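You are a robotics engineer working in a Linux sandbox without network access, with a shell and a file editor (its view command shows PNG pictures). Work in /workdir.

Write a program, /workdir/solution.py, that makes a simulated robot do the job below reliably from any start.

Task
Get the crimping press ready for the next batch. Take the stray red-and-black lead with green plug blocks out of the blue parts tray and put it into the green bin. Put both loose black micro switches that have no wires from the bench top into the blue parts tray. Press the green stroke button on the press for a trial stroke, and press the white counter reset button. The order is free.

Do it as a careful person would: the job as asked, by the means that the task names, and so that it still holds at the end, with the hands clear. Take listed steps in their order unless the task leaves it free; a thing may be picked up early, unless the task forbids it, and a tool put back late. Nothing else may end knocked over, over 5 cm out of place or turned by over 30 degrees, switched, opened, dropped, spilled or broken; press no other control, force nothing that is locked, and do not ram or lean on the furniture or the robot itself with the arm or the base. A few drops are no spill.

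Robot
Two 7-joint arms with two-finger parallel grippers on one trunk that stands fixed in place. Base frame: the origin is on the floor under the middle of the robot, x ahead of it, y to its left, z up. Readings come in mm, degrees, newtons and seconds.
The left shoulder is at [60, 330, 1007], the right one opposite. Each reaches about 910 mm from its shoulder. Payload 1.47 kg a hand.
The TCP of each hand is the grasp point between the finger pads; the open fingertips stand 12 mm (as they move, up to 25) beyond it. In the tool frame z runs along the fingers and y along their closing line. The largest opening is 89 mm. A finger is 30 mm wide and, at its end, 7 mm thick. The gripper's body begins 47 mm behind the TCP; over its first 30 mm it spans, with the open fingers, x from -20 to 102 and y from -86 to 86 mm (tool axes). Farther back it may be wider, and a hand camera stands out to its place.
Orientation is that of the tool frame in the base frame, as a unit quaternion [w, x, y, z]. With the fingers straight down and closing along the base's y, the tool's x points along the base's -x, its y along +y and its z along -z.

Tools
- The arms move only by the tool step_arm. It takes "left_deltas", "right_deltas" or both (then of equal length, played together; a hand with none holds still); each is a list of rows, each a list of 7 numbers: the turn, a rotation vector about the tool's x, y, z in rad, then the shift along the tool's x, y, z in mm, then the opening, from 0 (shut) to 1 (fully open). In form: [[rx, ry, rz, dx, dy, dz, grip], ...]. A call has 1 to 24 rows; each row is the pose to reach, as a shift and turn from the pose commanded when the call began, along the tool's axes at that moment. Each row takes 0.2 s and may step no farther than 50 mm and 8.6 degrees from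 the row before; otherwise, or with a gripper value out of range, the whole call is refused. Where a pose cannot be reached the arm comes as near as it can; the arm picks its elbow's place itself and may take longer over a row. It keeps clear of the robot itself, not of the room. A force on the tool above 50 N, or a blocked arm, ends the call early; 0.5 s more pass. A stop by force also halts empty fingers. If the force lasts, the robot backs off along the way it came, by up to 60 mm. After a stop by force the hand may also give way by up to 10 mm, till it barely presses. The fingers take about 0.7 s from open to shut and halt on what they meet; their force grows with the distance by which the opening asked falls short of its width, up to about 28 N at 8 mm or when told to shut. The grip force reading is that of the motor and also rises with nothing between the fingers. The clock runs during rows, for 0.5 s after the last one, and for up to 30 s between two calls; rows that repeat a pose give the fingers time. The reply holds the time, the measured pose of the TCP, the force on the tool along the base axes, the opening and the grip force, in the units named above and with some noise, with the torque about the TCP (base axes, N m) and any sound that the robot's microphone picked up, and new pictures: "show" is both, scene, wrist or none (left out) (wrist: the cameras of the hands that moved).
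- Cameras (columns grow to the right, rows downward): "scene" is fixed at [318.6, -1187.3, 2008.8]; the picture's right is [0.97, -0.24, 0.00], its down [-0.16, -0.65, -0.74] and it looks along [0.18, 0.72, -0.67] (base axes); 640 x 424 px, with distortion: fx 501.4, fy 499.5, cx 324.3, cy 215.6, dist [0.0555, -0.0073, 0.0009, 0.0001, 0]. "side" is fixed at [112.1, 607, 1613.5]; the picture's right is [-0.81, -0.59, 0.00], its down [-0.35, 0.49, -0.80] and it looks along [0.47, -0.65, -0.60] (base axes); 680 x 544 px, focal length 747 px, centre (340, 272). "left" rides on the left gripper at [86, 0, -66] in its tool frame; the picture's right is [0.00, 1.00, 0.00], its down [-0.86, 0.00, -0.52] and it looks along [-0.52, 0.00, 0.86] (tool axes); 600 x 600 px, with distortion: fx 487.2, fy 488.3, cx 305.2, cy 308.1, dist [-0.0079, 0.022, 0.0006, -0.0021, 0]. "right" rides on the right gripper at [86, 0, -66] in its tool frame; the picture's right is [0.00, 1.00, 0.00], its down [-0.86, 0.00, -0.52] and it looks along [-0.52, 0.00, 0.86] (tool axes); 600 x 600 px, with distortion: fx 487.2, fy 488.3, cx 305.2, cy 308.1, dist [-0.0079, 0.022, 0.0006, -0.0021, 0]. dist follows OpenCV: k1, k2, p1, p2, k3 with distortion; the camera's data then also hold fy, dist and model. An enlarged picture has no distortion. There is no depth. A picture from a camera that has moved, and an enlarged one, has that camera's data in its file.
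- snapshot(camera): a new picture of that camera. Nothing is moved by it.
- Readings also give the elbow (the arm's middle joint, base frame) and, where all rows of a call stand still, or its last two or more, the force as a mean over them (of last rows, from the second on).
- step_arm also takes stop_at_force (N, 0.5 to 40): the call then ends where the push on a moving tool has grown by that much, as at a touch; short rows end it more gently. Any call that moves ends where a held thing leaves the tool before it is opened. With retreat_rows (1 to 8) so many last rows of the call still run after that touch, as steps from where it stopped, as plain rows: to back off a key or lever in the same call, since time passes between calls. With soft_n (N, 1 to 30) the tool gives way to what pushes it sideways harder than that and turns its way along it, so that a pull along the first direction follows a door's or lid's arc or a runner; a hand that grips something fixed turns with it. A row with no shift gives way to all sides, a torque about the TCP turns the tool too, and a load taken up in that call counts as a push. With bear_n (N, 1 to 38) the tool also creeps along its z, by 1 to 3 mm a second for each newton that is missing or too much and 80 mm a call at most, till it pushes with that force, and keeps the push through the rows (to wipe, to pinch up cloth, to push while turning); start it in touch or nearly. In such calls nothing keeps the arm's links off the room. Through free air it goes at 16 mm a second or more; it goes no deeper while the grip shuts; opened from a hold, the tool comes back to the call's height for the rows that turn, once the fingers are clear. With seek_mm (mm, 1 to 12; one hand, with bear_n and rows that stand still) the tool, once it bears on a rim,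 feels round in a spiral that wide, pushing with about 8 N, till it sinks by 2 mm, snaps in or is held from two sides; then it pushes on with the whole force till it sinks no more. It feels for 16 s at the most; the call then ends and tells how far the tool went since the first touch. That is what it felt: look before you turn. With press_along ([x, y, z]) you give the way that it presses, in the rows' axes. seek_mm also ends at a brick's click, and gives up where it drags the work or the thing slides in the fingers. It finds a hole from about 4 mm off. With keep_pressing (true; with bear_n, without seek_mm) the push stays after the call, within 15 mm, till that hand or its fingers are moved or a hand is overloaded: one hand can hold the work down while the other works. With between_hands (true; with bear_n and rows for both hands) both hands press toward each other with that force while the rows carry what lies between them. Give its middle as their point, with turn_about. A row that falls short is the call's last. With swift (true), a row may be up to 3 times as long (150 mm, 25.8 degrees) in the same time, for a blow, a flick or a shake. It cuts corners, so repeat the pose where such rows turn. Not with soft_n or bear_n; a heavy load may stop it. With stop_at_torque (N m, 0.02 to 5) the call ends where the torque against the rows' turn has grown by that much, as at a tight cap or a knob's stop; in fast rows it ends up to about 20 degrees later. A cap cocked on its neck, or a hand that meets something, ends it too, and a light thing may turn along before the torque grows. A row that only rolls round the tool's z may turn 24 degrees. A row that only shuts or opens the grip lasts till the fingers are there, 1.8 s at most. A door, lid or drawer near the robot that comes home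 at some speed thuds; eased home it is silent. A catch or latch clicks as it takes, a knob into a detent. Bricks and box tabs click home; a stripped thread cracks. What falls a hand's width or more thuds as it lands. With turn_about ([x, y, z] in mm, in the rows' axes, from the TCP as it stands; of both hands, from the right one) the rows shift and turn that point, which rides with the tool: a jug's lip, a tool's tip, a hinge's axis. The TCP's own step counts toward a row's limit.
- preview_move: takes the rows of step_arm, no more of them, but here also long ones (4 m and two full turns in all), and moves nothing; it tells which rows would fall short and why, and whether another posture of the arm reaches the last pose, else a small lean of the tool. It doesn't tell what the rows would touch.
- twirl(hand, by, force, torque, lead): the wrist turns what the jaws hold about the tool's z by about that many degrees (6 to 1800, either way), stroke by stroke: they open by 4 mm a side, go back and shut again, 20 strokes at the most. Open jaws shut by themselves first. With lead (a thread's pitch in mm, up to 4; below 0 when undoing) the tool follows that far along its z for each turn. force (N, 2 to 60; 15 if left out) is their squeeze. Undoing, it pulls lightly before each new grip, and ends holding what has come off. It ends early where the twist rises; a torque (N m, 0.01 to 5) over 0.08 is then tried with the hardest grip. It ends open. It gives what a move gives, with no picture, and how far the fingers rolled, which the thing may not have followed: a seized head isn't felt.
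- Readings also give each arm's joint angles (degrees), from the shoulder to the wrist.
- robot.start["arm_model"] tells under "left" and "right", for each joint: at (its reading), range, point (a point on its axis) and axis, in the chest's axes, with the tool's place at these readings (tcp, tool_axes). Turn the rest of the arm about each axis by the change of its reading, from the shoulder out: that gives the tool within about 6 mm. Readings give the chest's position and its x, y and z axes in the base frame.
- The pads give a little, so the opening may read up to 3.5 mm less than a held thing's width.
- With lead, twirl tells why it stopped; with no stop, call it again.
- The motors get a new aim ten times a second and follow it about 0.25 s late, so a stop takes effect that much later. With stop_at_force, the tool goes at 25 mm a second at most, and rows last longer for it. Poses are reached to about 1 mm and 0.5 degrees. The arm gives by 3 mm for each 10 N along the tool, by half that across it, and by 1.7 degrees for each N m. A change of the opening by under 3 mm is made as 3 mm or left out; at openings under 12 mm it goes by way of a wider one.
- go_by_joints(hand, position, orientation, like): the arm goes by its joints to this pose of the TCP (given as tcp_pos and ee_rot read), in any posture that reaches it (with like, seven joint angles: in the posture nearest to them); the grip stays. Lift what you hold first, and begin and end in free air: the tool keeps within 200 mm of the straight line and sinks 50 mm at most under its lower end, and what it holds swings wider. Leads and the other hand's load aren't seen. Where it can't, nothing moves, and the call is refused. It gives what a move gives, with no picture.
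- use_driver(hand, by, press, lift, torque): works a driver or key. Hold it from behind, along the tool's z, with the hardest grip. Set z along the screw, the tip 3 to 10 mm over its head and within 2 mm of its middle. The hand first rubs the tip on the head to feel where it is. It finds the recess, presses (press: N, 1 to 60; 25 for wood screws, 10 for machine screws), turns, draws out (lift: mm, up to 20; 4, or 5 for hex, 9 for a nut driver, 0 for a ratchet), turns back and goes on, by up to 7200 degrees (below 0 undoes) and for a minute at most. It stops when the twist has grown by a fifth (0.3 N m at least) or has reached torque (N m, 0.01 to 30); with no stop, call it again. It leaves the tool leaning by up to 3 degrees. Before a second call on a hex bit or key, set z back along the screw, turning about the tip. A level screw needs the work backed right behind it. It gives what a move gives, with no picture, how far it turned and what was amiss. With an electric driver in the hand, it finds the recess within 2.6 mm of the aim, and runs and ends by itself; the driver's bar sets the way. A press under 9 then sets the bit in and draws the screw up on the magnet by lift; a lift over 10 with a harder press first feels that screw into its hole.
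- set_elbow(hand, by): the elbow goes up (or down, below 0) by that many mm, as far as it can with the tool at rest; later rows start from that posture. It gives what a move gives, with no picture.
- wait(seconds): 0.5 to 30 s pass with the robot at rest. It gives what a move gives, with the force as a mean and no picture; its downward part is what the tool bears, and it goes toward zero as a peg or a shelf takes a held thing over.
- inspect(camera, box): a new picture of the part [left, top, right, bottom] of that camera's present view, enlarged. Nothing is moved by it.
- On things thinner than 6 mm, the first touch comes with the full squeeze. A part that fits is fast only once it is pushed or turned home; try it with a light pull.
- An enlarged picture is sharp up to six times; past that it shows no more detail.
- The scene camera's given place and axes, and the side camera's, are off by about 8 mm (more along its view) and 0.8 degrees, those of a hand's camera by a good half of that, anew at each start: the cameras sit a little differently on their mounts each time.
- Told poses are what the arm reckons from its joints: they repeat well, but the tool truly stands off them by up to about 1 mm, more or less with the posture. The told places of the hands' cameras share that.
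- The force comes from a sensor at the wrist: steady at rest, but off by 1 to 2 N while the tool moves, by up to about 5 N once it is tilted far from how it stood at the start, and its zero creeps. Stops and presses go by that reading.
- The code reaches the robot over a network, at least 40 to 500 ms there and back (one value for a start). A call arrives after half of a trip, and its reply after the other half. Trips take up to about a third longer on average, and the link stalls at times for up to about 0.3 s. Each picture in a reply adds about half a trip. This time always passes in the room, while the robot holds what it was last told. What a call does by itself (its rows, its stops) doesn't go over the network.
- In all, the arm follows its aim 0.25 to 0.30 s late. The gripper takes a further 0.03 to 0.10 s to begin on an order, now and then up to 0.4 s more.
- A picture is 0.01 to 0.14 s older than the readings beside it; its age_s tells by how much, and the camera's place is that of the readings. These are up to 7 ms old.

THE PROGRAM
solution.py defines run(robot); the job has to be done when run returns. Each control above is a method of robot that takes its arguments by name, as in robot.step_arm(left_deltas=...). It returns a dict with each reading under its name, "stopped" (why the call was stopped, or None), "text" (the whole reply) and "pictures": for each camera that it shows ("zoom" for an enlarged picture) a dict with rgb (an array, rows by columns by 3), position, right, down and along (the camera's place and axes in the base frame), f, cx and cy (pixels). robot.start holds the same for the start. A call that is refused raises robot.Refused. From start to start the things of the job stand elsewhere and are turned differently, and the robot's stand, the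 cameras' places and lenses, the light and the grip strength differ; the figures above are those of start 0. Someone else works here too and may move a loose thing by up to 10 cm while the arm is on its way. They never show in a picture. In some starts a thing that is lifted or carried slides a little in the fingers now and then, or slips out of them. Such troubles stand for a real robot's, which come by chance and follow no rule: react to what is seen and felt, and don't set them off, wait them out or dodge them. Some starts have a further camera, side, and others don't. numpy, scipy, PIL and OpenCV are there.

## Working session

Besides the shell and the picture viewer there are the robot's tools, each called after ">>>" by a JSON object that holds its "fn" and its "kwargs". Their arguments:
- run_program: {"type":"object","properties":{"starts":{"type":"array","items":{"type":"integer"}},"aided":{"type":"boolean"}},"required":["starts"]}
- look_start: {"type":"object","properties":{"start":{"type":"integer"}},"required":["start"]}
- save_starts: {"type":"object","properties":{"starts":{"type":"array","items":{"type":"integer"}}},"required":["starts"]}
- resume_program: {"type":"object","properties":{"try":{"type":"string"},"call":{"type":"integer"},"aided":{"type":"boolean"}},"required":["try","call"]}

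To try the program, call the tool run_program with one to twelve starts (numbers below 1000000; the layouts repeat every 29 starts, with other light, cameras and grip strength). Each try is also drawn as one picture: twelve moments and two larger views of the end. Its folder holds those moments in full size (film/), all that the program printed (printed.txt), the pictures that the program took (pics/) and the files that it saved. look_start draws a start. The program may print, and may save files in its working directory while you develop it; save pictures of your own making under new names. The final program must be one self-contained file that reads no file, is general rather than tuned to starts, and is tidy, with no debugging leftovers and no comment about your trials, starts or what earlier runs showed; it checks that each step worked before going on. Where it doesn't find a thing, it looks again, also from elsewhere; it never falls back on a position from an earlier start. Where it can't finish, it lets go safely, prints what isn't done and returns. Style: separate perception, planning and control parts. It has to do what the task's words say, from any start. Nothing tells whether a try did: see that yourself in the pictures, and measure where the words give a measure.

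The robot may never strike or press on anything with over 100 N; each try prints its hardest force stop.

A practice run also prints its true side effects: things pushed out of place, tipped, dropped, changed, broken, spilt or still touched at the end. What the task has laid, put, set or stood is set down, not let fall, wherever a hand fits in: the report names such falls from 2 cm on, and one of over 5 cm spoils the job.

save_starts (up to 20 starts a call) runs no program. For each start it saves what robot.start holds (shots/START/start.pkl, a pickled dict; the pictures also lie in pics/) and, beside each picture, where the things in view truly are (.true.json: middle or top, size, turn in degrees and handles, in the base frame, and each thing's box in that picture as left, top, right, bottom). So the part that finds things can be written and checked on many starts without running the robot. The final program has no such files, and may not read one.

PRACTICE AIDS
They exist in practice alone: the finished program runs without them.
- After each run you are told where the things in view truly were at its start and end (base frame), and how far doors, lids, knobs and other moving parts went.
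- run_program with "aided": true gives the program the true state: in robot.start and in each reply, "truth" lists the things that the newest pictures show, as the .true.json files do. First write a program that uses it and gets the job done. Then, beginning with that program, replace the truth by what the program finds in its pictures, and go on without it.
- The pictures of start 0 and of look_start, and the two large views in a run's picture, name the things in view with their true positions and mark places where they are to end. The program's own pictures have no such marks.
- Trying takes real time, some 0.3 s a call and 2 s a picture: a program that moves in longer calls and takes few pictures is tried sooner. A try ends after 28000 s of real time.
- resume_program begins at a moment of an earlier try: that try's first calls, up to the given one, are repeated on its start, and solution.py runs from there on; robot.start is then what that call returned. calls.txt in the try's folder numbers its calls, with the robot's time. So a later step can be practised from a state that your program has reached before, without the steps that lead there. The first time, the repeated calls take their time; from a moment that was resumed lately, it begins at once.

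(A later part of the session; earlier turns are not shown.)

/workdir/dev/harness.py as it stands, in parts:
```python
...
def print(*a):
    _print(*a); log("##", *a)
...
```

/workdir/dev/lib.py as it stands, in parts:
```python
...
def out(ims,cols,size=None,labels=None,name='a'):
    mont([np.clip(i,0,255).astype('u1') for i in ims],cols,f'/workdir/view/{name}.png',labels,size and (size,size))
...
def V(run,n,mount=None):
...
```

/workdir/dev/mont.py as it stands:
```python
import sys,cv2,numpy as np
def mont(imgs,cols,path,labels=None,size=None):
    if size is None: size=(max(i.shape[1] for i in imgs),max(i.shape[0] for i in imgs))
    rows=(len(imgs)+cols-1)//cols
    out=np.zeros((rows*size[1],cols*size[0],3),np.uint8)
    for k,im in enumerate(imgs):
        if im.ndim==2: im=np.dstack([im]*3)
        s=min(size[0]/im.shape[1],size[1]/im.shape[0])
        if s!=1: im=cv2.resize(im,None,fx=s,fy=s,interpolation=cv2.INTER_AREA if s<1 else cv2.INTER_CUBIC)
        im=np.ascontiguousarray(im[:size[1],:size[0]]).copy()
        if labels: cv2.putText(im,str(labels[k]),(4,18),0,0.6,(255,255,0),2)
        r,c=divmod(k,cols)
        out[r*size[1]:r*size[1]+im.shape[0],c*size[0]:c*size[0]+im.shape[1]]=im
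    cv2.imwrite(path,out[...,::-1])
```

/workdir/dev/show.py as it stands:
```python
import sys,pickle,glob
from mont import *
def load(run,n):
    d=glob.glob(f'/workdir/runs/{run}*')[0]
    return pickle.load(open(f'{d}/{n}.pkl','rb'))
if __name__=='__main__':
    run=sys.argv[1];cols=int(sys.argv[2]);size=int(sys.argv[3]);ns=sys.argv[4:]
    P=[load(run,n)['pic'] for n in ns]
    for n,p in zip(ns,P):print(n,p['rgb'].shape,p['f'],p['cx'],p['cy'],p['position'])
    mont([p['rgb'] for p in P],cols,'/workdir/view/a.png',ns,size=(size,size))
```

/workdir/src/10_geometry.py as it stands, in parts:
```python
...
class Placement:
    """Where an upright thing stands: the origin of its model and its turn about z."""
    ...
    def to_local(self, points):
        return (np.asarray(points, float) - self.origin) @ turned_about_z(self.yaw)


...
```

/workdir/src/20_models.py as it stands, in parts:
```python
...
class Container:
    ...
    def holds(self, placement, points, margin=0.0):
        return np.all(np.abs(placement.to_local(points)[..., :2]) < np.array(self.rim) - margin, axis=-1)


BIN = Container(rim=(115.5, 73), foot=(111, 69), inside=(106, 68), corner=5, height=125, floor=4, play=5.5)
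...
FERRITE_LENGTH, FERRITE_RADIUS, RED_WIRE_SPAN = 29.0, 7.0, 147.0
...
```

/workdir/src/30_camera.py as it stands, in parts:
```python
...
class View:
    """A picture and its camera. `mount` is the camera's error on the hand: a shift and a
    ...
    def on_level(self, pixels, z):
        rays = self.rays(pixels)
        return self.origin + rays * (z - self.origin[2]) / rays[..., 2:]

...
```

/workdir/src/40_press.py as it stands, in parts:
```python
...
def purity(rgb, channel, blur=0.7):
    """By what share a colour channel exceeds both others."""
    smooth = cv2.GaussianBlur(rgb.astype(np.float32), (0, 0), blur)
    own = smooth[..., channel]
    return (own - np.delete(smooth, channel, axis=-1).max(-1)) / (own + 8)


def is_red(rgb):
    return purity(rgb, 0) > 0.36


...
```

>>> {"fn": "run_program", "kwargs": {"starts": [132,121,5,16], "aided": true}}

```text
start 132: the program ran to its end; ended at 224 s after 96 calls; force stops 0; side effects: none; picture: runs/014_start132/film.png
truly, at the start (base frame, mm): ferrite of the front lead middle [745.0, 135.0, 822.0], turned -80.0 degrees; parts bin middle [525.0, -363.0, 812.0], turned -172.0 degrees; spare micro switch middle [484.0, -204.0, 753.0], turned 65.0 degrees; parts tray middle [755.0, 161.0, 790.0], turned -78.0 degrees; spare micro switch middle [429.0, -31.0, 753.0], turned -97.0 degrees; stroke button middle [610.0, 398.0, 1128.0], slid to -0.0 (shut 0.0, open 4.0); counter reset button middle [610.0, 448.0, 1128.0], slid to -0.0 (shut 0.0, open 4.0)
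truly, at the end (base frame, mm): ferrite of the front lead middle [524.0, -364.0, 761.0], turned 86.0 degrees; parts bin middle [525.0, -363.0, 812.0], turned -172.0 degrees; spare micro switch middle [484.0, -204.0, 753.0], turned 65.0 degrees; parts tray middle [755.0, 161.0, 790.0], turned -78.0 degrees; spare micro switch middle [429.0, -31.0, 753.0], turned -97.0 degrees; stroke button middle [610.0, 398.0, 1128.0], slid to -0.0 (shut 0.0, open 4.0); counter reset button middle [610.0, 448.0, 1128.0], slid to -0.0 (shut 0.0, open 4.0); press power switch middle [606.0, 499.0, 1128.0], turned to 90.0 degrees (shut 0.0, open 90.0); terminal reel middle [569.0, 500.0, 1500.0], turned to 0.0 degrees (shut -190.0, open 360.0); plug block middle [468.0, -277.0, 761.0], turned 108.0 degrees; plug block middle [484.0, -291.0, 758.0], turned 133.0 degrees; press ram middle [619.0, 437.0, 944.0], slid to 0.0 (shut 0.0, open 30.0); black wire middle [499.0, -320.0, 758.0]; red wire middle [512.0, -322.0, 758.0]; black wire middle [512.0, -401.0, 759.0]; black wire end of the front lead middle [494.0, -432.0, 755.0], turned -115.0 degrees
truly, parts that move: stroke button slides from 0 (shut) to 4 (open) mm: -0 at the start, -0 to -0 on the way, -0 at the end; counter reset button slides from 0 (shut) to 4 (open) mm: -0 at the start, -0 to -0 on the way, -0 at the end; press power switch turns from 0 (shut) to 90 (open) degrees: 90 at the start, 90 to 90 on the way, 90 at the end; press ram slides from 0 (shut) to 30 (open) mm: 0 at the start, 0 to 0 on the way, 0 at the end; sixteenth switch lever turns from 0 (shut) to 16 (open) degrees: -0 at the start, -0 to -0 on the way, -0 at the end; ninth switch lever turns from 0 (shut) to 16 (open) degrees: -0 at the start, -0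 to -0 on the way, -0 at the end; tenth switch lever turns from 0 (shut) to 16 (open) degrees: -0 at the start, -0 to -0 on the way, -0 at the end; terminal reel turns from -190 (shut) to 360 (open) degrees: 0 at the start, 0 to 0 on the way, 0 at the end

start 121: the program ran to its end; ended at 194 s after 96 calls; force stops 0; side effects: none; picture: runs/014_start121/film.png
truly, at the start (base frame, mm): ferrite of the front lead middle [740.0, 139.0, 822.0], turned -72.0 degrees; parts bin middle [536.0, -391.0, 812.0], turned -29.0 degrees; spare micro switch middle [450.0, 175.0, 753.0], turned 90.0 degrees; parts tray middle [755.0, 161.0, 790.0], turned -78.0 degrees; spare micro switch middle [537.0, -194.0, 753.0], turned 135.0 degrees; stroke button middle [610.0, 398.0, 1128.0], slid to -0.0 (shut 0.0, open 4.0); counter reset button middle [610.0, 448.0, 1128.0], slid to -0.0 (shut 0.0, open 4.0); terminal reel middle [569.0, 500.0, 1500.0], turned to 0.0 degrees (shut -190.0, open 360.0); press power switch middle [606.0, 499.0, 1128.0], turned to 90.0 degrees (shut 0.0, open 90.0)
truly, at the end (base frame, mm): ferrite of the front lead middle [541.0, -387.0, 761.0], turned -130.0 degrees; parts bin middle [536.0, -391.0, 812.0], turned -29.0 degrees; spare micro switch middle [450.0, 175.0, 753.0], turned 90.0 degrees; parts tray middle [755.0, 161.0, 790.0], turned -78.0 degrees; spare micro switch middle [537.0, -194.0, 753.0], turned 135.0 degrees; stroke button middle [610.0, 398.0, 1128.0], slid to -0.0 (shut 0.0, open 4.0); counter reset button middle [610.0, 448.0, 1128.0], slid to -0.0 (shut 0.0, open 4.0); press power switch middle [606.0, 499.0, 1128.0], turned to 90.0 degrees (shut 0.0, open 90.0); terminal reel middle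 [569.0, 500.0, 1500.0], turned to 0.0 degrees (shut -190.0, open 360.0); press ram middle [619.0, 437.0, 944.0], slid to 0.0 (shut 0.0, open 30.0); red wire middle [526.0, -428.0, 758.0]; black wire middle [535.0, -438.0, 758.0]
truly, parts that move: stroke button slides from 0 (shut) to 4 (open) mm: -0 at the start, -0 to -0 on the way, -0 at the end; counter reset button slides from 0 (shut) to 4 (open) mm: -0 at the start, -0 to -0 on the way, -0 at the end; terminal reel turns from -190 (shut) to 360 (open) degrees: 0 at the start, 0 to 0 on the way, 0 at the end; press power switch turns from 0 (shut) to 90 (open) degrees: 90 at the start, 90 to 90 on the way, 90 at the end; press ram slides from 0 (shut) to 30 (open) mm: 0 at the start, 0 to 0 on the way, 0 at the end; sixteenth switch lever turns from 0 (shut) to 16 (open) degrees: -0 at the start, -0 to -0 on the way, -0 at the end; ninth switch lever turns from 0 (shut) to 16 (open) degrees: -0 at the start, -0 to -0 on the way, -0 at the end; seventh switch lever turns from 0 (shut) to 16 (open) degrees: -0 at the start, -0 to -0 on the way, -0 at the end

start 5: the program ran to its end; ended at 1075 s after 378 calls; force stops 0; side effects: none; picture: runs/014_start5/film.png
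truly, at the start (base frame, mm): ferrite of the front lead middle [724.0, 130.0, 822.0], turned -70.0 degrees; parts bin middle [536.0, -391.0, 812.0], turned -29.0 degrees; spare micro switch middle [450.0, 175.0, 753.0], turned 90.0 degrees; parts tray middle [754.0, 161.0, 790.0], turned -79.0 degrees; spare micro switch middle [537.0, -194.0, 753.0], turned 135.0 degrees; stroke button middle [610.0, 398.0, 1128.0], slid to -0.0 (shut 0.0, open 4.0); counter reset button middle [610.0, 448.0, 1128.0], slid to -0.0 (shut 0.0, open 4.0); press power switch middle [606.0, 499.0, 1128.0], turned to 90.0 degrees (shut 0.0, open 90.0); terminal reel middle [569.0, 500.0, 1500.0], turned to 0.0 degrees (shut -190.0, open 360.0)
truly, at the end (base frame, mm): ferrite of the front lead middle [531.0, -403.0, 761.0], turned -118.0 degrees; parts bin middle [536.0, -391.0, 812.0], turned -29.0 degrees; spare micro switch middle [450.0, 175.0, 753.0], turned 90.0 degrees; parts tray middle [754.0, 161.0, 790.0], turned -79.0 degrees; spare micro switch middle [537.0, -194.0, 753.0], turned 135.0 degrees; stroke button middle [610.0, 398.0, 1128.0], slid to -0.0 (shut 0.0, open 4.0); counter reset button middle [610.0, 448.0, 1128.0], slid to -0.0 (shut 0.0, open 4.0); press power switch middle [606.0, 499.0, 1128.0], turned to 90.0 degrees (shut 0.0, open 90.0); terminal reel middle [569.0, 500.0, 1500.0], turned to 0.0 degrees (shut -190.0, open 360.0); press ram middle [619.0, 437.0, 944.0], slid to 0.0 (shut 0.0, open 30.0); red wire middle [556.0, -368.0, 758.0]; black wire middle [558.0, -374.0, 759.0]; red wire middle [525.0, -446.0, 758.0]
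truly, parts that move: stroke button slides from 0 (shut) to 4 (open) mm: -0 at the start, -0 to -0 on the way, -0 at the end; counter reset button slides from 0 (shut) to 4 (open) mm: -0 at the start, -0 to -0 on the way, -0 at the end; press power switch turns from 0 (shut) to 90 (open) degrees: 90 at the start, 90 to 90 on the way, 90 at the end; terminal reel turns from -190 (shut) to 360 (open) degrees: 0 at the start, 0 to 0 on the way, 0 at the end; press ram slides from 0 (shut) to 30 (open) mm: 0 at the start, 0 to 0 on the way, 0 at the end; sixteenth switch lever turns from 0 (shut) to 16 (open) degrees: -0 at the start, -0 to -0 on the way, -0 at the end; ninth switch lever turns from 0 (shut) to 16 (open) degrees: -0 at the start, -0 to -0 on the way, -0 at the end; seventh switch lever turns from 0 (shut) to 16 (open) degrees: -0 at the start, -0 to -0 on the way, -0 at the end
lead: it has moved
lead: it does not lie wholly in the bin
lead: it does not lie wholly in the bin
lead: it does not lie wholly in the bin
lead: it does not lie wholly in the bin
lead: it does not lie wholly in the bin
lead: it does not lie wholly in the bin
Not done gave up after 7 attempts

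start 16: the program ran to its end; ended at 204 s after 96 calls; force stops 0; side effects: none; picture: runs/014_start16/film.png
truly, at the start (base frame, mm): ferrite of the front lead middle [720.0, 130.0, 822.0], turned -73.0 degrees; parts bin middle [525.0, -363.0, 812.0], turned -172.0 degrees; spare micro switch middle [484.0, -204.0, 753.0], turned 65.0 degrees; parts tray middle [755.0, 161.0, 790.0], turned -78.0 degrees; spare micro switch middle [429.0, -31.0, 753.0], turned -97.0 degrees; stroke button middle [610.0, 398.0, 1128.0], slid to -0.0 (shut 0.0, open 4.0); press power switch middle [606.0, 499.0, 1128.0], turned to 90.0 degrees (shut 0.0, open 90.0); terminal reel middle [569.0, 500.0, 1500.0], turned to 0.0 degrees (shut -190.0, open 360.0)
truly, at the end (base frame, mm): ferrite of the front lead middle [523.0, -365.0, 761.0], turned 86.0 degrees; parts bin middle [525.0, -363.0, 812.0], turned -172.0 degrees; spare micro switch middle [484.0, -204.0, 753.0], turned 65.0 degrees; parts tray middle [755.0, 161.0, 790.0], turned -78.0 degrees; spare micro switch middle [429.0, -31.0, 753.0], turned -97.0 degrees; stroke button middle [610.0, 398.0, 1128.0], slid to -0.0 (shut 0.0, open 4.0); counter reset button middle [610.0, 448.0, 1128.0], slid to -0.0 (shut 0.0, open 4.0); press power switch middle [606.0, 499.0, 1128.0], turned to 90.0 degrees (shut 0.0, open 90.0); terminal reel middle [569.0, 500.0, 1500.0], turned to 0.0 degrees (shut -190.0, open 360.0); plug block middle [467.0, -279.0, 761.0], turned 108.0 degrees; plug block middle [482.0, -292.0, 758.0], turned 134.0 degrees; press ram middle [619.0, 437.0, 944.0], slid to 0.0 (shut 0.0, open 30.0); black wire middle [497.0, -321.0, 758.0]; red wire middle [510.0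, -324.0, 758.0]; black wire middle [510.0, -403.0, 759.0]; black wire end of the front lead middle [492.0, -433.0, 755.0], turned -116.0 degrees
truly, parts that move: stroke button slides from 0 (shut) to 4 (open) mm: -0 at the start, -0 to -0 on the way, -0 at the end; press power switch turns from 0 (shut) to 90 (open) degrees: 90 at the start, 90 to 90 on the way, 90 at the end; terminal reel turns from -190 (shut) to 360 (open) degrees: 0 at the start, 0 to 0 on the way, 0 at the end; press ram slides from 0 (shut) to 30 (open) mm: 0 at the start, 0 to 0 on the way, 0 at the end; sixteenth switch lever turns from 0 (shut) to 16 (open) degrees: -0 at the start, -0 to -0 on the way, -0 at the end; ninth switch lever turns from 0 (shut) to 16 (open) degrees: -0 at the start, -0 to -0 on the way, -0 at the end; counter reset button slides from 0 (shut) to 4 (open) mm: -0 at the start, -0 to -0 on the way, -0 at the end; seventh switch lever turns from 0 (shut) to 16 (open) degrees: -0 at the start, -0 to -0 on the way, -0 at the end
```

```bash
cd /workdir; grep "^> \|##\|^  look" runs/014_start5/log.txt | sed -n 14,62p | cut -c1-120 | tr '\n' '|' | sed 's/|  look/ L/g' | tr '|' '\n'; for s in 132 121 16; do echo == $s; grep -B1 "plan_drawing\|plan_into_bin" runs/014_start$s/log.txt | cut -c1-140; done
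```

```text
  look 12
> untwist [ 52. -40. -30. 113. -19. 102.  24.] [ -0. -31.   0. 114.   0.  97.  -0.] [ 359.5 -329.8 1156.8]  L 13 L 14
> calibrate 3.7s [[-1.4 -5.7 -2.4  0.   0.  -0. ]; (273, 3)]2
> bench_level 0.0s 750.1764194056276
> find_container 0.4s [754.3 156.9 750.2] 101.0
> find_container 0.3s [ 536.2 -391.7  750.2] 61.6
> stray_ferrite 8.4s [721.1 129.2 822.2] L 16
> look_for_lead [724.3 129.2 822.2] -70.6 s0.65 n144
> plan_lead_grasp 0.3s [715.2 126.  845.9] y109 lean[20.8  7.3] o27.0 w16.0 L 17
> lead_again 0.2s None
## lead: it has moved
> untwist [ 14. -32.  -9. 114.  -5.  97.   6.] [  0. -31.  -0. 114.   0.  97.  -0.] [ 359.8 -330.8 1156.6]  L 18 L 19 L 20 L 21 L 22 L 23 L 24
> find_container 0.3s [754.3 160.4 750.2] 100.6
> find_container 0.2s [ 535.7 -392.3  750.2] 61.7 L 26
> lies_in_bin 0.0s False
> stray_ferrite 37.7s [721.4 129.2 822.2] L 27
> look_for_lead [721.4 131.6 822.2] -69.4 s0.67 n129
> plan_lead_grasp 0.3s [712.4 128.2 845.9] y111 lean[20.6  7.7] o27.0 w16.0 L 28
> lead_again 0.2s None
> plan_lead_grasp 0.3s [712.4 128.2 845.9] y111 lean[20.6  7.7] o27.0 w16.0
> plan_drawing_nearer 0.0s [-21.2 -62.7   0. ] L 29
> is_still_there 0.0s True
> untwist [-33. -34.  21. 114.  12.  98. -14.] [  0. -31.   0. 114.  -0.  97.   0.] [ 361.5 -329.  1156.9]  L 30
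> look_for_lead [698.6  68.1 822.2] -70.3 s0.68 n124
> plan_lead_grasp 0.2s [695.1  66.8 843.2] y110 lean[9.4 3.4] o27.0 w16.0 L 31
> lead_again 0.2s [702.6  63.3 822.2] -70.0 s0.56 n76
> plan_lead_grasp 0.3s [699.1  62.  843.2] y110 lean[9.4 3.4] o27.0 w16.0
> plan_into_bin 4.1s [ 528.1 -406.4  779.1] y62 lean[0. 0.] L 32
> is_still_there 0.0s True
> untwist [-67. -47.  36. 113.  26. 106. -33.] [  0. -31.   0. 114.  -0.  97.   0.] [ 359.4 -329.1 1155.7]  L 33
== 132
  r t124 n4 [708.9 114.4 908.6] y100 l27 m1.3 [ 31  51   6  61  -5  42 -64] F [ 0.4  0.  -1.4] w13.7 e [ 282 -192 1150]  
> plan_drawing_nearer 0.0s [-38.4 -35.6   0. ]
--
  r t177 n4 [680.5  93.  909.6] y97 l14 m0.5 [ 33  56   7  46 -14  66 -57] F [-0.4  0.2 -1.2] w16.7 e [ 284 -175 1126]  
> plan_into_bin 3.8s [ 523.4 -359.4  788. ] y266 lean[-0.4 -6. ]
== 121
  r t110 n4 [705.7 119.2 903.3] y108 l26 m1.1 [ 34  52   3  60 -10  43 -67] F [ 0.3 -0.8 -0.6] w12.5 e [ 277 -181 1146]  
> plan_drawing_nearer 0.0s [-31.1 -49.1   0. ]
--
  r t157 n4 [690.6  81.1 905.3] y107 l14 m0.7 [ 31  56   8  48 -12  64 -68] F [-0.1 -0.8 -0.7] w16.8 e [ 289 -184 1130]  
> plan_into_bin 3.6s [ 536.6 -392.7  783.4] y50 lean[3.9 4.6]
== 16
  r t112 n4 [690.5 118.9 901.2] y107 l22 m0.7 [ 44  54 -13  54   4  52 -70] F [ 0.1 -0.3 -0.3] w13.5 e [ 262 -153 1136]  
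> plan_drawing_nearer 0.0s [-20.8 -42.5   0. ]
--
  r t158 n4 [684.6  80.7 902.1] y106 l12 m0.7 [ 37  57  -5  45   1  67 -72] F [ 0.2 -0.3  0. ] w16.9 e [ 282 -171 1124]  
> plan_into_bin 3.7s [ 523.4 -359.5  780.8] y266 lean[-0.4 -6. ]
```

```bash
cd /workdir && ls && ls dev && cat dev/lib.py && cat dev/t_inbin2.py
```

```text
backup
dev
pics
runs
shots
solution.py
src
start0
view
base.py
build.sh
harness.py
kin.py
lib.py
mont.py
show.py
summ.py
t_busy.py
t_cal.py
t_fe.py
t_fe2.py
t_inbin.py
t_inbin2.py
t_joints.py
t_loose.py
t_meas.py
t_moved.py
t_off.py
t_reach.py
t_stray.py
t_sw.py
t_wire.py
truth.py
x1.py
x2.py
x3.py
x4.py
x5.py
x6.py
import glob,sys,pickle,time
src=''.join(open(f).read() for f in sorted(glob.glob('/workdir/src/*.py')))
open('/tmp/allsrc.py','w').write(src)
sys.path.insert(0,'/tmp')
from allsrc import *
from mont import mont
from show import load
np.set_printoptions(precision=2,suppress=True,linewidth=160)
def out(ims,cols,size=None,labels=None,name='a'):
    mont([np.clip(i,0,255).astype('u1') for i in ims],cols,f'/workdir/view/{name}.png',labels,size and (size,size))
import os
def V(run,n,mount=None):
    f=glob.glob(f'/workdir/runs/{run}*/d{n:03d}_*.pkl')[0]
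    d=pickle.load(open(f,'rb'))
    if 'picture' not in d: return d
    v=View(d['picture'],d['mount'] if mount is None else mount)
    v.hidden=np.unpackbits(d['hidden'])[:v.hidden.size].reshape(v.hidden.shape)>0
    v.point=d.get('point')
    return v
from lib import *
for d in sorted(glob.glob('/workdir/runs/00[6789]*')+glob.glob('/workdir/runs/010*')):
    fs=sorted(glob.glob(d+'/d*_cal.pkl'))
    if not fs: continue
    c=pickle.load(open(fs[-1],'rb')); p=Placement(*c['places']['bin']); o=[]
    for f in sorted(glob.glob(d+'/d*_look_right.pkl')):
        n=int(os.path.basename(f)[1:4])
        q=pickle.load(open(f,'rb')); v=View(q['picture'],c['mount']); v.hidden=np.unpackbits(q['hidden'])[:v.hidden.size].reshape(v.hidden.shape)>0
        off=np.abs(p.to_local(v.origin))
        if off[0]<130 and off[1]<110 and off[2]>330:
            within=filled_hull(v.rgb.shape[:2], v.project(p.to_base(rounded_outline(*BIN.rim,0.0,BIN.height))))>0
            red=is_red(v.rgb)&~v.hidden&within
            pts=np.argwhere(red)[:,::-1]
            L=0
            if len(pts)>5:
                P=v.on_level(pts,p.origin[2]+10)[:,:2]; L=2*cv2.minEnclosingCircle(P.astype('f4'))[1]
            o.append(f'{n}:{int(lies_in_bin(v,p))}/{red.sum()*(off[2]/v.focal[0])**2:.0f}/L{L:.0f}({off[0]:.0f},{off[1]:.0f})')
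    print(d.split('/')[-1],*o)
```

```bash
cd /workdir && cat src/55_lead.py
```

```text
# ======================================================================================
# Perception: the lead
# ======================================================================================

@dataclass
class Lead:
    """A lead, placed by the ferrite in its middle, whose axis is the model's x."""
    ferrite: Placement
    likeness: float
    outline: np.ndarray          # points of its red wire and plugs


def ferrite_scores(edges, red, pitch, yaw):
    """How much each cell of a plan looks like the middle of a ferrite that lies along `yaw`:
    edges along the axis between two end faces, and red wire at both ends."""
    along, across, _ = np.moveaxis(Plan(np.zeros(3), 24, pitch).points @ turned_about_z(yaw), -1, 0)
    past_end, across = np.abs(along) - FERRITE_LENGTH / 2, np.abs(across)
    lengthwise = -(edges @ np.float32([np.cos(2 * yaw), np.sin(2 * yaw)]))
    ends = [averaged(red, (side * along > 0) & (np.abs(past_end - 3) < 3) & (across < 6)) for side in (1, -1)]
    return np.minimum(np.minimum(*ends) / 0.22, 1) * (
        averaged(lengthwise, (past_end < -2) & (across < FERRITE_RADIUS + 1.5))
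        - 0.4 * averaged(lengthwise, (np.abs(past_end) < 1.5) & (across < FERRITE_RADIUS))
        - 0.6 * averaged(red, (past_end < -2) & (across < 4)))


def lead_outline(view, ferrite):
    """Points of the red wire and the green plugs that hang together with a ferrite."""
    plan = Plan(ferrite, 120, 1.0)
    rgb = view.laid_out(plan)
    coloured = (is_red(rgb) | is_plug(rgb)) & (view.sees(plan.points) > 0)
    _, labels = cv2.connectedComponents(cv2.dilate(coloured.astype(np.uint8), plan.disc(34)))
    return np.vstack([ferrite, plan.points[coloured & (labels == labels[plan.middle, plan.middle])][::5]])


def leads_near(view, centre, reach):
    """The leads whose ferrites lie around `centre` and at its height, the plainest first."""
    plan = Plan(centre, reach + 24, 0.8)
    rgb, seen = view.laid_out(plan), view.sees(plan.points)
    edges, red = edge_field(rgb, 0.6) * seen[..., None], is_red(rgb) * seen
    best = np.max([ferrite_scores(edges, red, plan.pitch, yaw) for yaw in rad(np.arange(0, 180, 6))], axis=0)
    peaks = (best > 0.42) & (best >= cv2.dilate(best, plan.disc(40)))
    grain = averaged(edges, plan.disc(15))
    leads = [Lead(Placement(point, yaw_of(-direction) / 2), score, lead_outline(view, point))
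             for point, direction, score in zip(plan.points[peaks], grain[peaks], best[peaks])]
    return sorted(leads, key=lambda lead: -lead.likeness)


def lead_again(view, lead):
    """The lead as the view from over it places it, or None if it is gone or turned."""
    return next((again for again in leads_near(view, lead.ferrite.origin, 12)
                 if abs(np.sin(again.ferrite.yaw - lead.ferrite.yaw)) < 0.25), None)


def leads_in(view, cell, height=None):
    """All leads in a picture, taken to rest on what is under them or to be at a height over the bench."""
    leads = []
    for pixel, _, _ in blobs(cv2.dilate((is_red(view.rgb) & ~view.hidden).astype(np.uint8), np.ones((15, 15))), 700):
        centre = (cell.resting_place(view, pixel, FERRITE_RADIUS) if height is None
                  else view.on_level(pixel, cell.level + height))
        if cell.is_near_work(centre):
            leads += leads_near(view, centre, 70)
    return leads


def bench_leads(views, cell):
    """The places of the ferrites that lie outside the containers."""
    places = [lead.ferrite.origin for view in views for lead in leads_in(view, cell)]
    return [place for place in places if cell.holder(place) is None]


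def stray_ferrite(views, cell, others, heights):
    """The place of the ferrite that is none of the `others`, or None. It is looked for at each
    of the heights, and counts as resting unless the views together place it higher, as on a rim."""
    seen = [(view, lead, height) for view, height in product(views, heights) for lead in leads_in(view, cell, height)
            if all(off_ray(view, lead.ferrite.origin, other) > 20 for other in others)]
    seen.sort(key=lambda sighting: -sighting[1].likeness)
    agreed = []
    for (view_a, a, _), (view_b, b, _) in combinations(seen, 2):
        if unit(a.ferrite.origin - view_a.origin) @ unit(b.ferrite.origin - view_b.origin) < np.cos(rad(15)):
            point, _ = triangulate([view_a, view_b], [a.ferrite.origin, b.ferrite.origin])
            witnesses = {view for view, lead, _ in seen if off_ray(view, lead.ferrite.origin, point) < 3}
            agreed.append((len(witnesses), point))
    support, point = max(agreed, key=lambda option: option[0], default=(0, None))
    if support >= 2 and point[2] < cell.level + BIN.height + 30:
        resting = cell.floor_under(point) + FERRITE_RADIUS
        return point if point[2] > resting + 12 else at_height(point, resting)
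    return next((lead.ferrite.origin for _, lead, height in seen if height is None), None)


def lies_in_bin(view, placement):
    """Whether a view from over the bin shows a lead's red wire at about its whole length on the
    floor, and none of it high on the walls."""
    pixels = np.argwhere(is_red(view.rgb) & ~view.hidden)[:, ::-1]
    red = view.on_level(pixels, placement.origin[2] + BIN.floor + FERRITE_RADIUS)
    low, high = (red[BIN.holds(placement, red, margin)] for margin in (-8.0, -15.0))
    if len(low) < 60 or len(high) > len(low) + 4:
        return False
    return 2 * cv2.minEnclosingCircle(low[:, :2].astype(np.float32))[1] > 0.72 * RED_WIRE_SPAN
```

```bash
cd /workdir/dev && grep -n "def is_red" -A14 ../src/*.py; grep -n "def is_plug" -A12 ../src/*.py; cat > /tmp/v.py <<'E'
import sys; sys.path.insert(0,'/workdir/dev')
from lib import *
v=V('014_start5',33)
red=is_red(v.rgb)&~v.hidden
m=v.rgb.copy(); m[red]=(255,0,255)
out([v.rgb,m],2,700)
E
python3 /tmp/v.py; ls ../runs/014_start5* | head -80
```

```text
../src/40_press.py:12:def is_red(rgb):
../src/40_press.py-13-    return purity(rgb, 0) > 0.36
../src/40_press.py-14-
../src/40_press.py-15-
../src/40_press.py-16-def is_green(rgb):
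../src/40_press.py-17-    return purity(rgb, 1) > 0.31
../src/40_press.py-18-
../src/40_press.py-19-
../src/40_press.py-20-def is_blue(rgb):
../src/40_press.py-21-    return purity(rgb, 2) > 0.25
../src/40_press.py-22-
../src/40_press.py-23-
../src/40_press.py-24-def is_plug(rgb):
../src/40_press.py-25-    """The plug blocks are a yellower green than the bin."""
../src/40_press.py-26-    red, green, blue = np.moveaxis(cv2.GaussianBlur(rgb.astype(np.float32), (0, 0), 0.7), -1, 0)
../src/40_press.py:24:def is_plug(rgb):
../src/40_press.py-25-    """The plug blocks are a yellower green than the bin."""
../src/40_press.py-26-    red, green, blue = np.moveaxis(cv2.GaussianBlur(rgb.astype(np.float32), (0, 0), 0.7), -1, 0)
../src/40_press.py-27-    return (green - red > 0.27 * green) & (red - blue > 0.15 * green) & (green > 60)
../src/40_press.py-28-
../src/40_press.py-29-
../src/40_press.py-30-def averaged(image, region):
../src/40_press.py-31-    """The mean of an image over a region around each of its cells."""
../src/40_press.py-32-    kernel = region.astype(np.float32) / region.sum()
../src/40_press.py-33-    return cv2.filter2D(image.astype(np.float32), -1, kernel, borderType=cv2.BORDER_CONSTANT)
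../src/40_press.py-34-
../src/40_press.py-35-
../src/40_press.py-36-def blobs(mask, least_area):
calls.txt
d001_look_left.pkl
d002_look_left.pkl
d003_look_left.pkl
d004_look_left.pkl
d005_look_left.pkl
d006_look_left.pkl
d007_look_left.pkl
d008_look_right.pkl
d009_look_right.pkl
d010_look_right.pkl
d011_look_right.pkl
d012_look_right.pkl
d013_look_right.pkl
d014_look_right.pkl
d015_cal.pkl
d016_look_right.pkl
d017_look_right.pkl
d018_look_right.pkl
d019_look_right.pkl
d020_look_right.pkl
d021_look_right.pkl
d022_look_right.pkl
d023_look_right.pkl
d024_look_right.pkl
d025_cal.pkl
d026_look_right.pkl
d027_look_right.pkl
d028_look_right.pkl
d029_look_right.pkl
d030_look_right.pkl
d031_look_right.pkl
d032_look_right.pkl
d033_look_right.pkl
d034_look_right.pkl
d035_look_right.pkl
d036_look_right.pkl
d037_look_right.pkl
d038_look_right.pkl
d039_look_right.pkl
d040_look_right.pkl
d041_cal.pkl
d042_look_right.pkl
d043_look_right.pkl
d044_look_right.pkl
d045_look_right.pkl
d046_look_right.pkl
d047_look_right.pkl
d048_look_right.pkl
d049_look_right.pkl
d050_look_right.pkl
d051_look_right.pkl
d052_look_right.pkl
d053_look_right.pkl
d054_cal.pkl
d055_look_right.pkl
d056_look_right.pkl
d057_look_right.pkl
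d058_look_right.pkl
d059_look_right.pkl
d060_look_right.pkl
d061_look_right.pkl
d062_look_right.pkl
d063_look_right.pkl
d064_look_right.pkl
d065_look_right.pkl
d066_look_right.pkl
d067_cal.pkl
d068_look_right.pkl
d069_look_right.pkl
d070_look_right.pkl
d071_look_right.pkl
d072_look_right.pkl
d073_look_right.pkl
d074_look_right.pkl
d075_look_right.pkl
d076_look_right.pkl
d077_look_right.pkl
d078_look_right.pkl
d079_look_right.pkl
```

View /workdir/view/a.png

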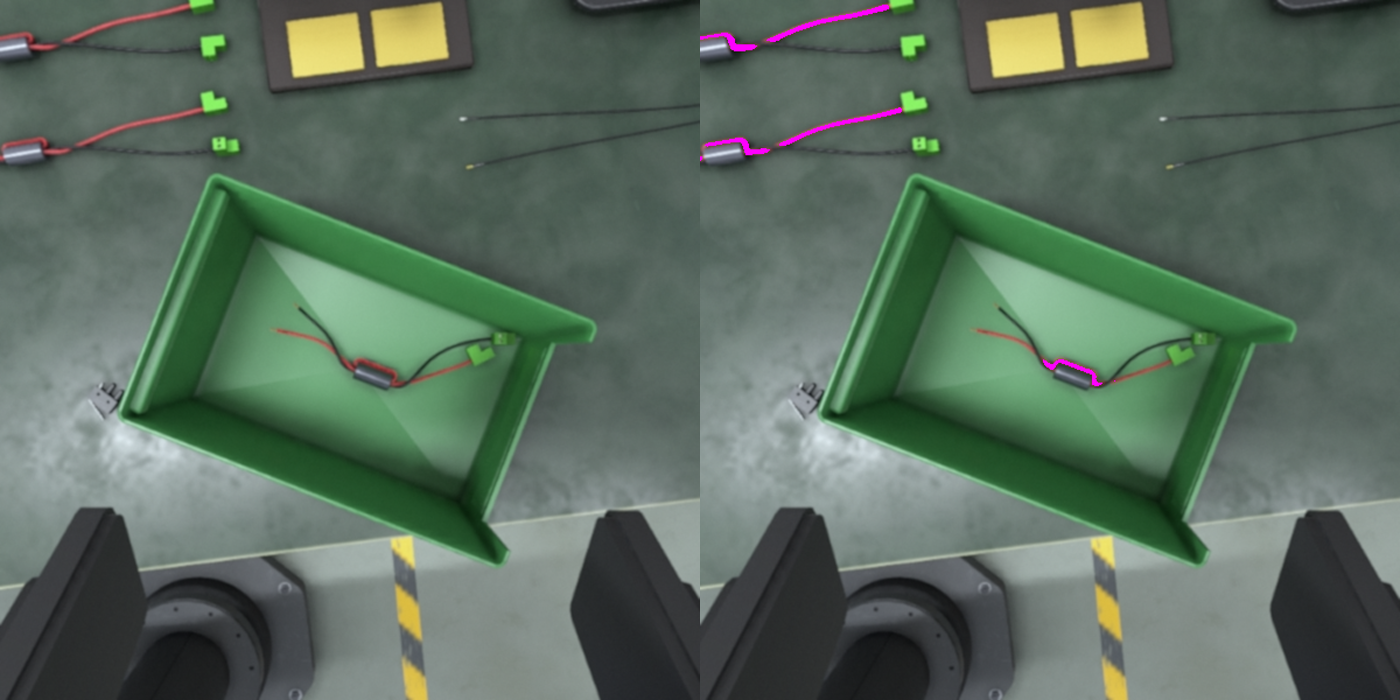

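```bash
cd /workdir/dev && sed -n 1,12p ../src/40_press.py; cat > t_inbin3.py <<'E'
from lib import *
def check(v,p,th):
    pixels = np.argwhere((purity(v.rgb,0)>th) & ~v.hidden)[:, ::-1]
    red = v.on_level(pixels, p.origin[2] + BIN.floor + FERRITE_RADIUS)
    low, high = (red[BIN.holds(p, red, margin)] for margin in (-8.0, -15.0))
    L=2 * cv2.minEnclosingCircle(low[:, :2].astype(np.float32))[1] if len(low)>3 else 0
    return f'{len(low)}+{len(high)-len(low)}L{L:.0f}'
for d in sorted(glob.glob('/workdir/runs/00[6789]*')+glob.glob('/workdir/runs/01*')):
    fs=sorted(glob.glob(d+'/d*_cal.pkl'))
    if not fs: continue
    c=pickle.load(open(fs[-1],'rb')); p=Placement(*c['places']['bin']); o=[]
    for f in sorted(glob.glob(d+'/d*_look_right.pkl')):
        n=int(os.path.basename(f)[1:4])
        q=pickle.load(open(f,'rb')); v=View(q['picture'],c['mount']); v.hidden=np.unpackbits(q['hidden'])[:v.hidden.size].reshape(v.hidden.shape)>0
        off=np.abs(p.to_local(v.origin))
        if off[0]<40 and off[1]<40 and off[2]>330:
            o.append(f'{n}: '+' '.join(check(v,p,t) for t in (0.36,0.2,0.12))+' |')
    print(d.split('/')[-1],*o[:3])
E
python3 t_inbin3.py
```

```text
# ======================================================================================
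# Perception: colours and the press's panel
# ======================================================================================

def purity(rgb, channel, blur=0.7):
    """By what share a colour channel exceeds both others."""
    smooth = cv2.GaussianBlur(rgb.astype(np.float32), (0, 0), blur)
    own = smooth[..., channel]
    return (own - np.delete(smooth, channel, axis=-1).max(-1)) / (own + 8)


def is_red(rgb):
006_start0
006_start5
007_start1
007_start11
007_start14
007_start16
007_start2
007_start20 45: 286+0L130 651+0L148 788+0L148 | 59: 288+0L125 641+0L147 793+0L149 | 96: 252+0L100 632+0L147 783+0L149 |
007_start21
007_start22
007_start27
007_start4
007_start7
007_start8
008_start11
008_start20
008_start27
008_start61
008_start67
008_start68
008_start70
008_start71
008_start73
008_start75
008_start76
008_start8
009_start17
009_start19 24: 577+29L146 828+42L147 945+46L147 | 51: 578+31L145 837+43L147 956+48L148 |
009_start23
009_start25
009_start28
009_start3
009_start6
009_start9
010_start10 24: 0+0L0 0+0L0 0+0L0 | 34: 0+0L0 0+0L0 0+0L0 | 38: 258+0L146 549+0L150 641+0L152 |
010_start13 24: 0+0L0 0+0L0 0+0L0 | 29: 449+0L148 712+0L150 820+0L150 |
010_start15 24: 0+0L0 0+0L0 0+0L0 | 28: 344+0L146 658+0L149 784+0L150 |
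010_start18 24: 0+0L0 0+0L0 0+0L0 | 28: 365+0L135 715+0L150 863+0L151 |
010_start19 24: 108+7L30 161+15L33 189+22L35 | 34: 107+7L31 156+15L33 180+21L34 |
010_start3 24: 0+0L0 0+0L0 0+0L0 | 35: 0+0L0 0+0L0 0+0L0 | 39: 343+0L146 671+0L149 799+0L149 |
011_start10
011_start12
011_start13
011_start15
011_start18
011_start3
012_start119 20: 295+0L145 626+0L148 753+0L149 |
012_start121 22: 453+0L148 734+0L150 855+0L150 |
012_start122 21: 427+0L144 696+0L148 815+0L148 |
012_start125 20: 376+0L133 764+0L148 930+0L149 |
012_start128 20: 299+0L141 661+0L147 785+0L148 |
012_start129 20: 370+0L143 706+0L148 841+0L150 |
012_start132 22: 319+0L145 714+0L149 871+0L150 |
012_start135 20: 416+0L144 735+0L149 857+0L149 |
012_start139 20: 437+0L146 731+0L149 845+0L149 |
012_start140 20: 408+0L146 701+0L149 829+0L150 |
012_start141 20: 365+0L145 648+0L148 762+0L149 |
013_start119 20: 280+0L140 622+0L147 751+0L149 |
013_start128 20: 325+0L143 671+0L148 800+0L149 |
013_start132 29: 0+0L0 0+0L0 0+0L0 | 33: 298+0L138 725+0L148 884+0L149 |
013_start139 20: 439+0L146 716+0L149 841+0L150 |
014_start121 22: 429+0L145 707+0L148 829+0L148 |
014_start132 22: 330+0L142 712+0L147 860+0L148 |
014_start16 22: 398+0L145 700+0L148 830+0L149 |
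014_start5 26: 0+0L0 0+0L0 0+0L0 | 33: 219+0L57 581+0L148 735+0L149 | 42: 232+0L60 597+0L148 742+0L148 |
```

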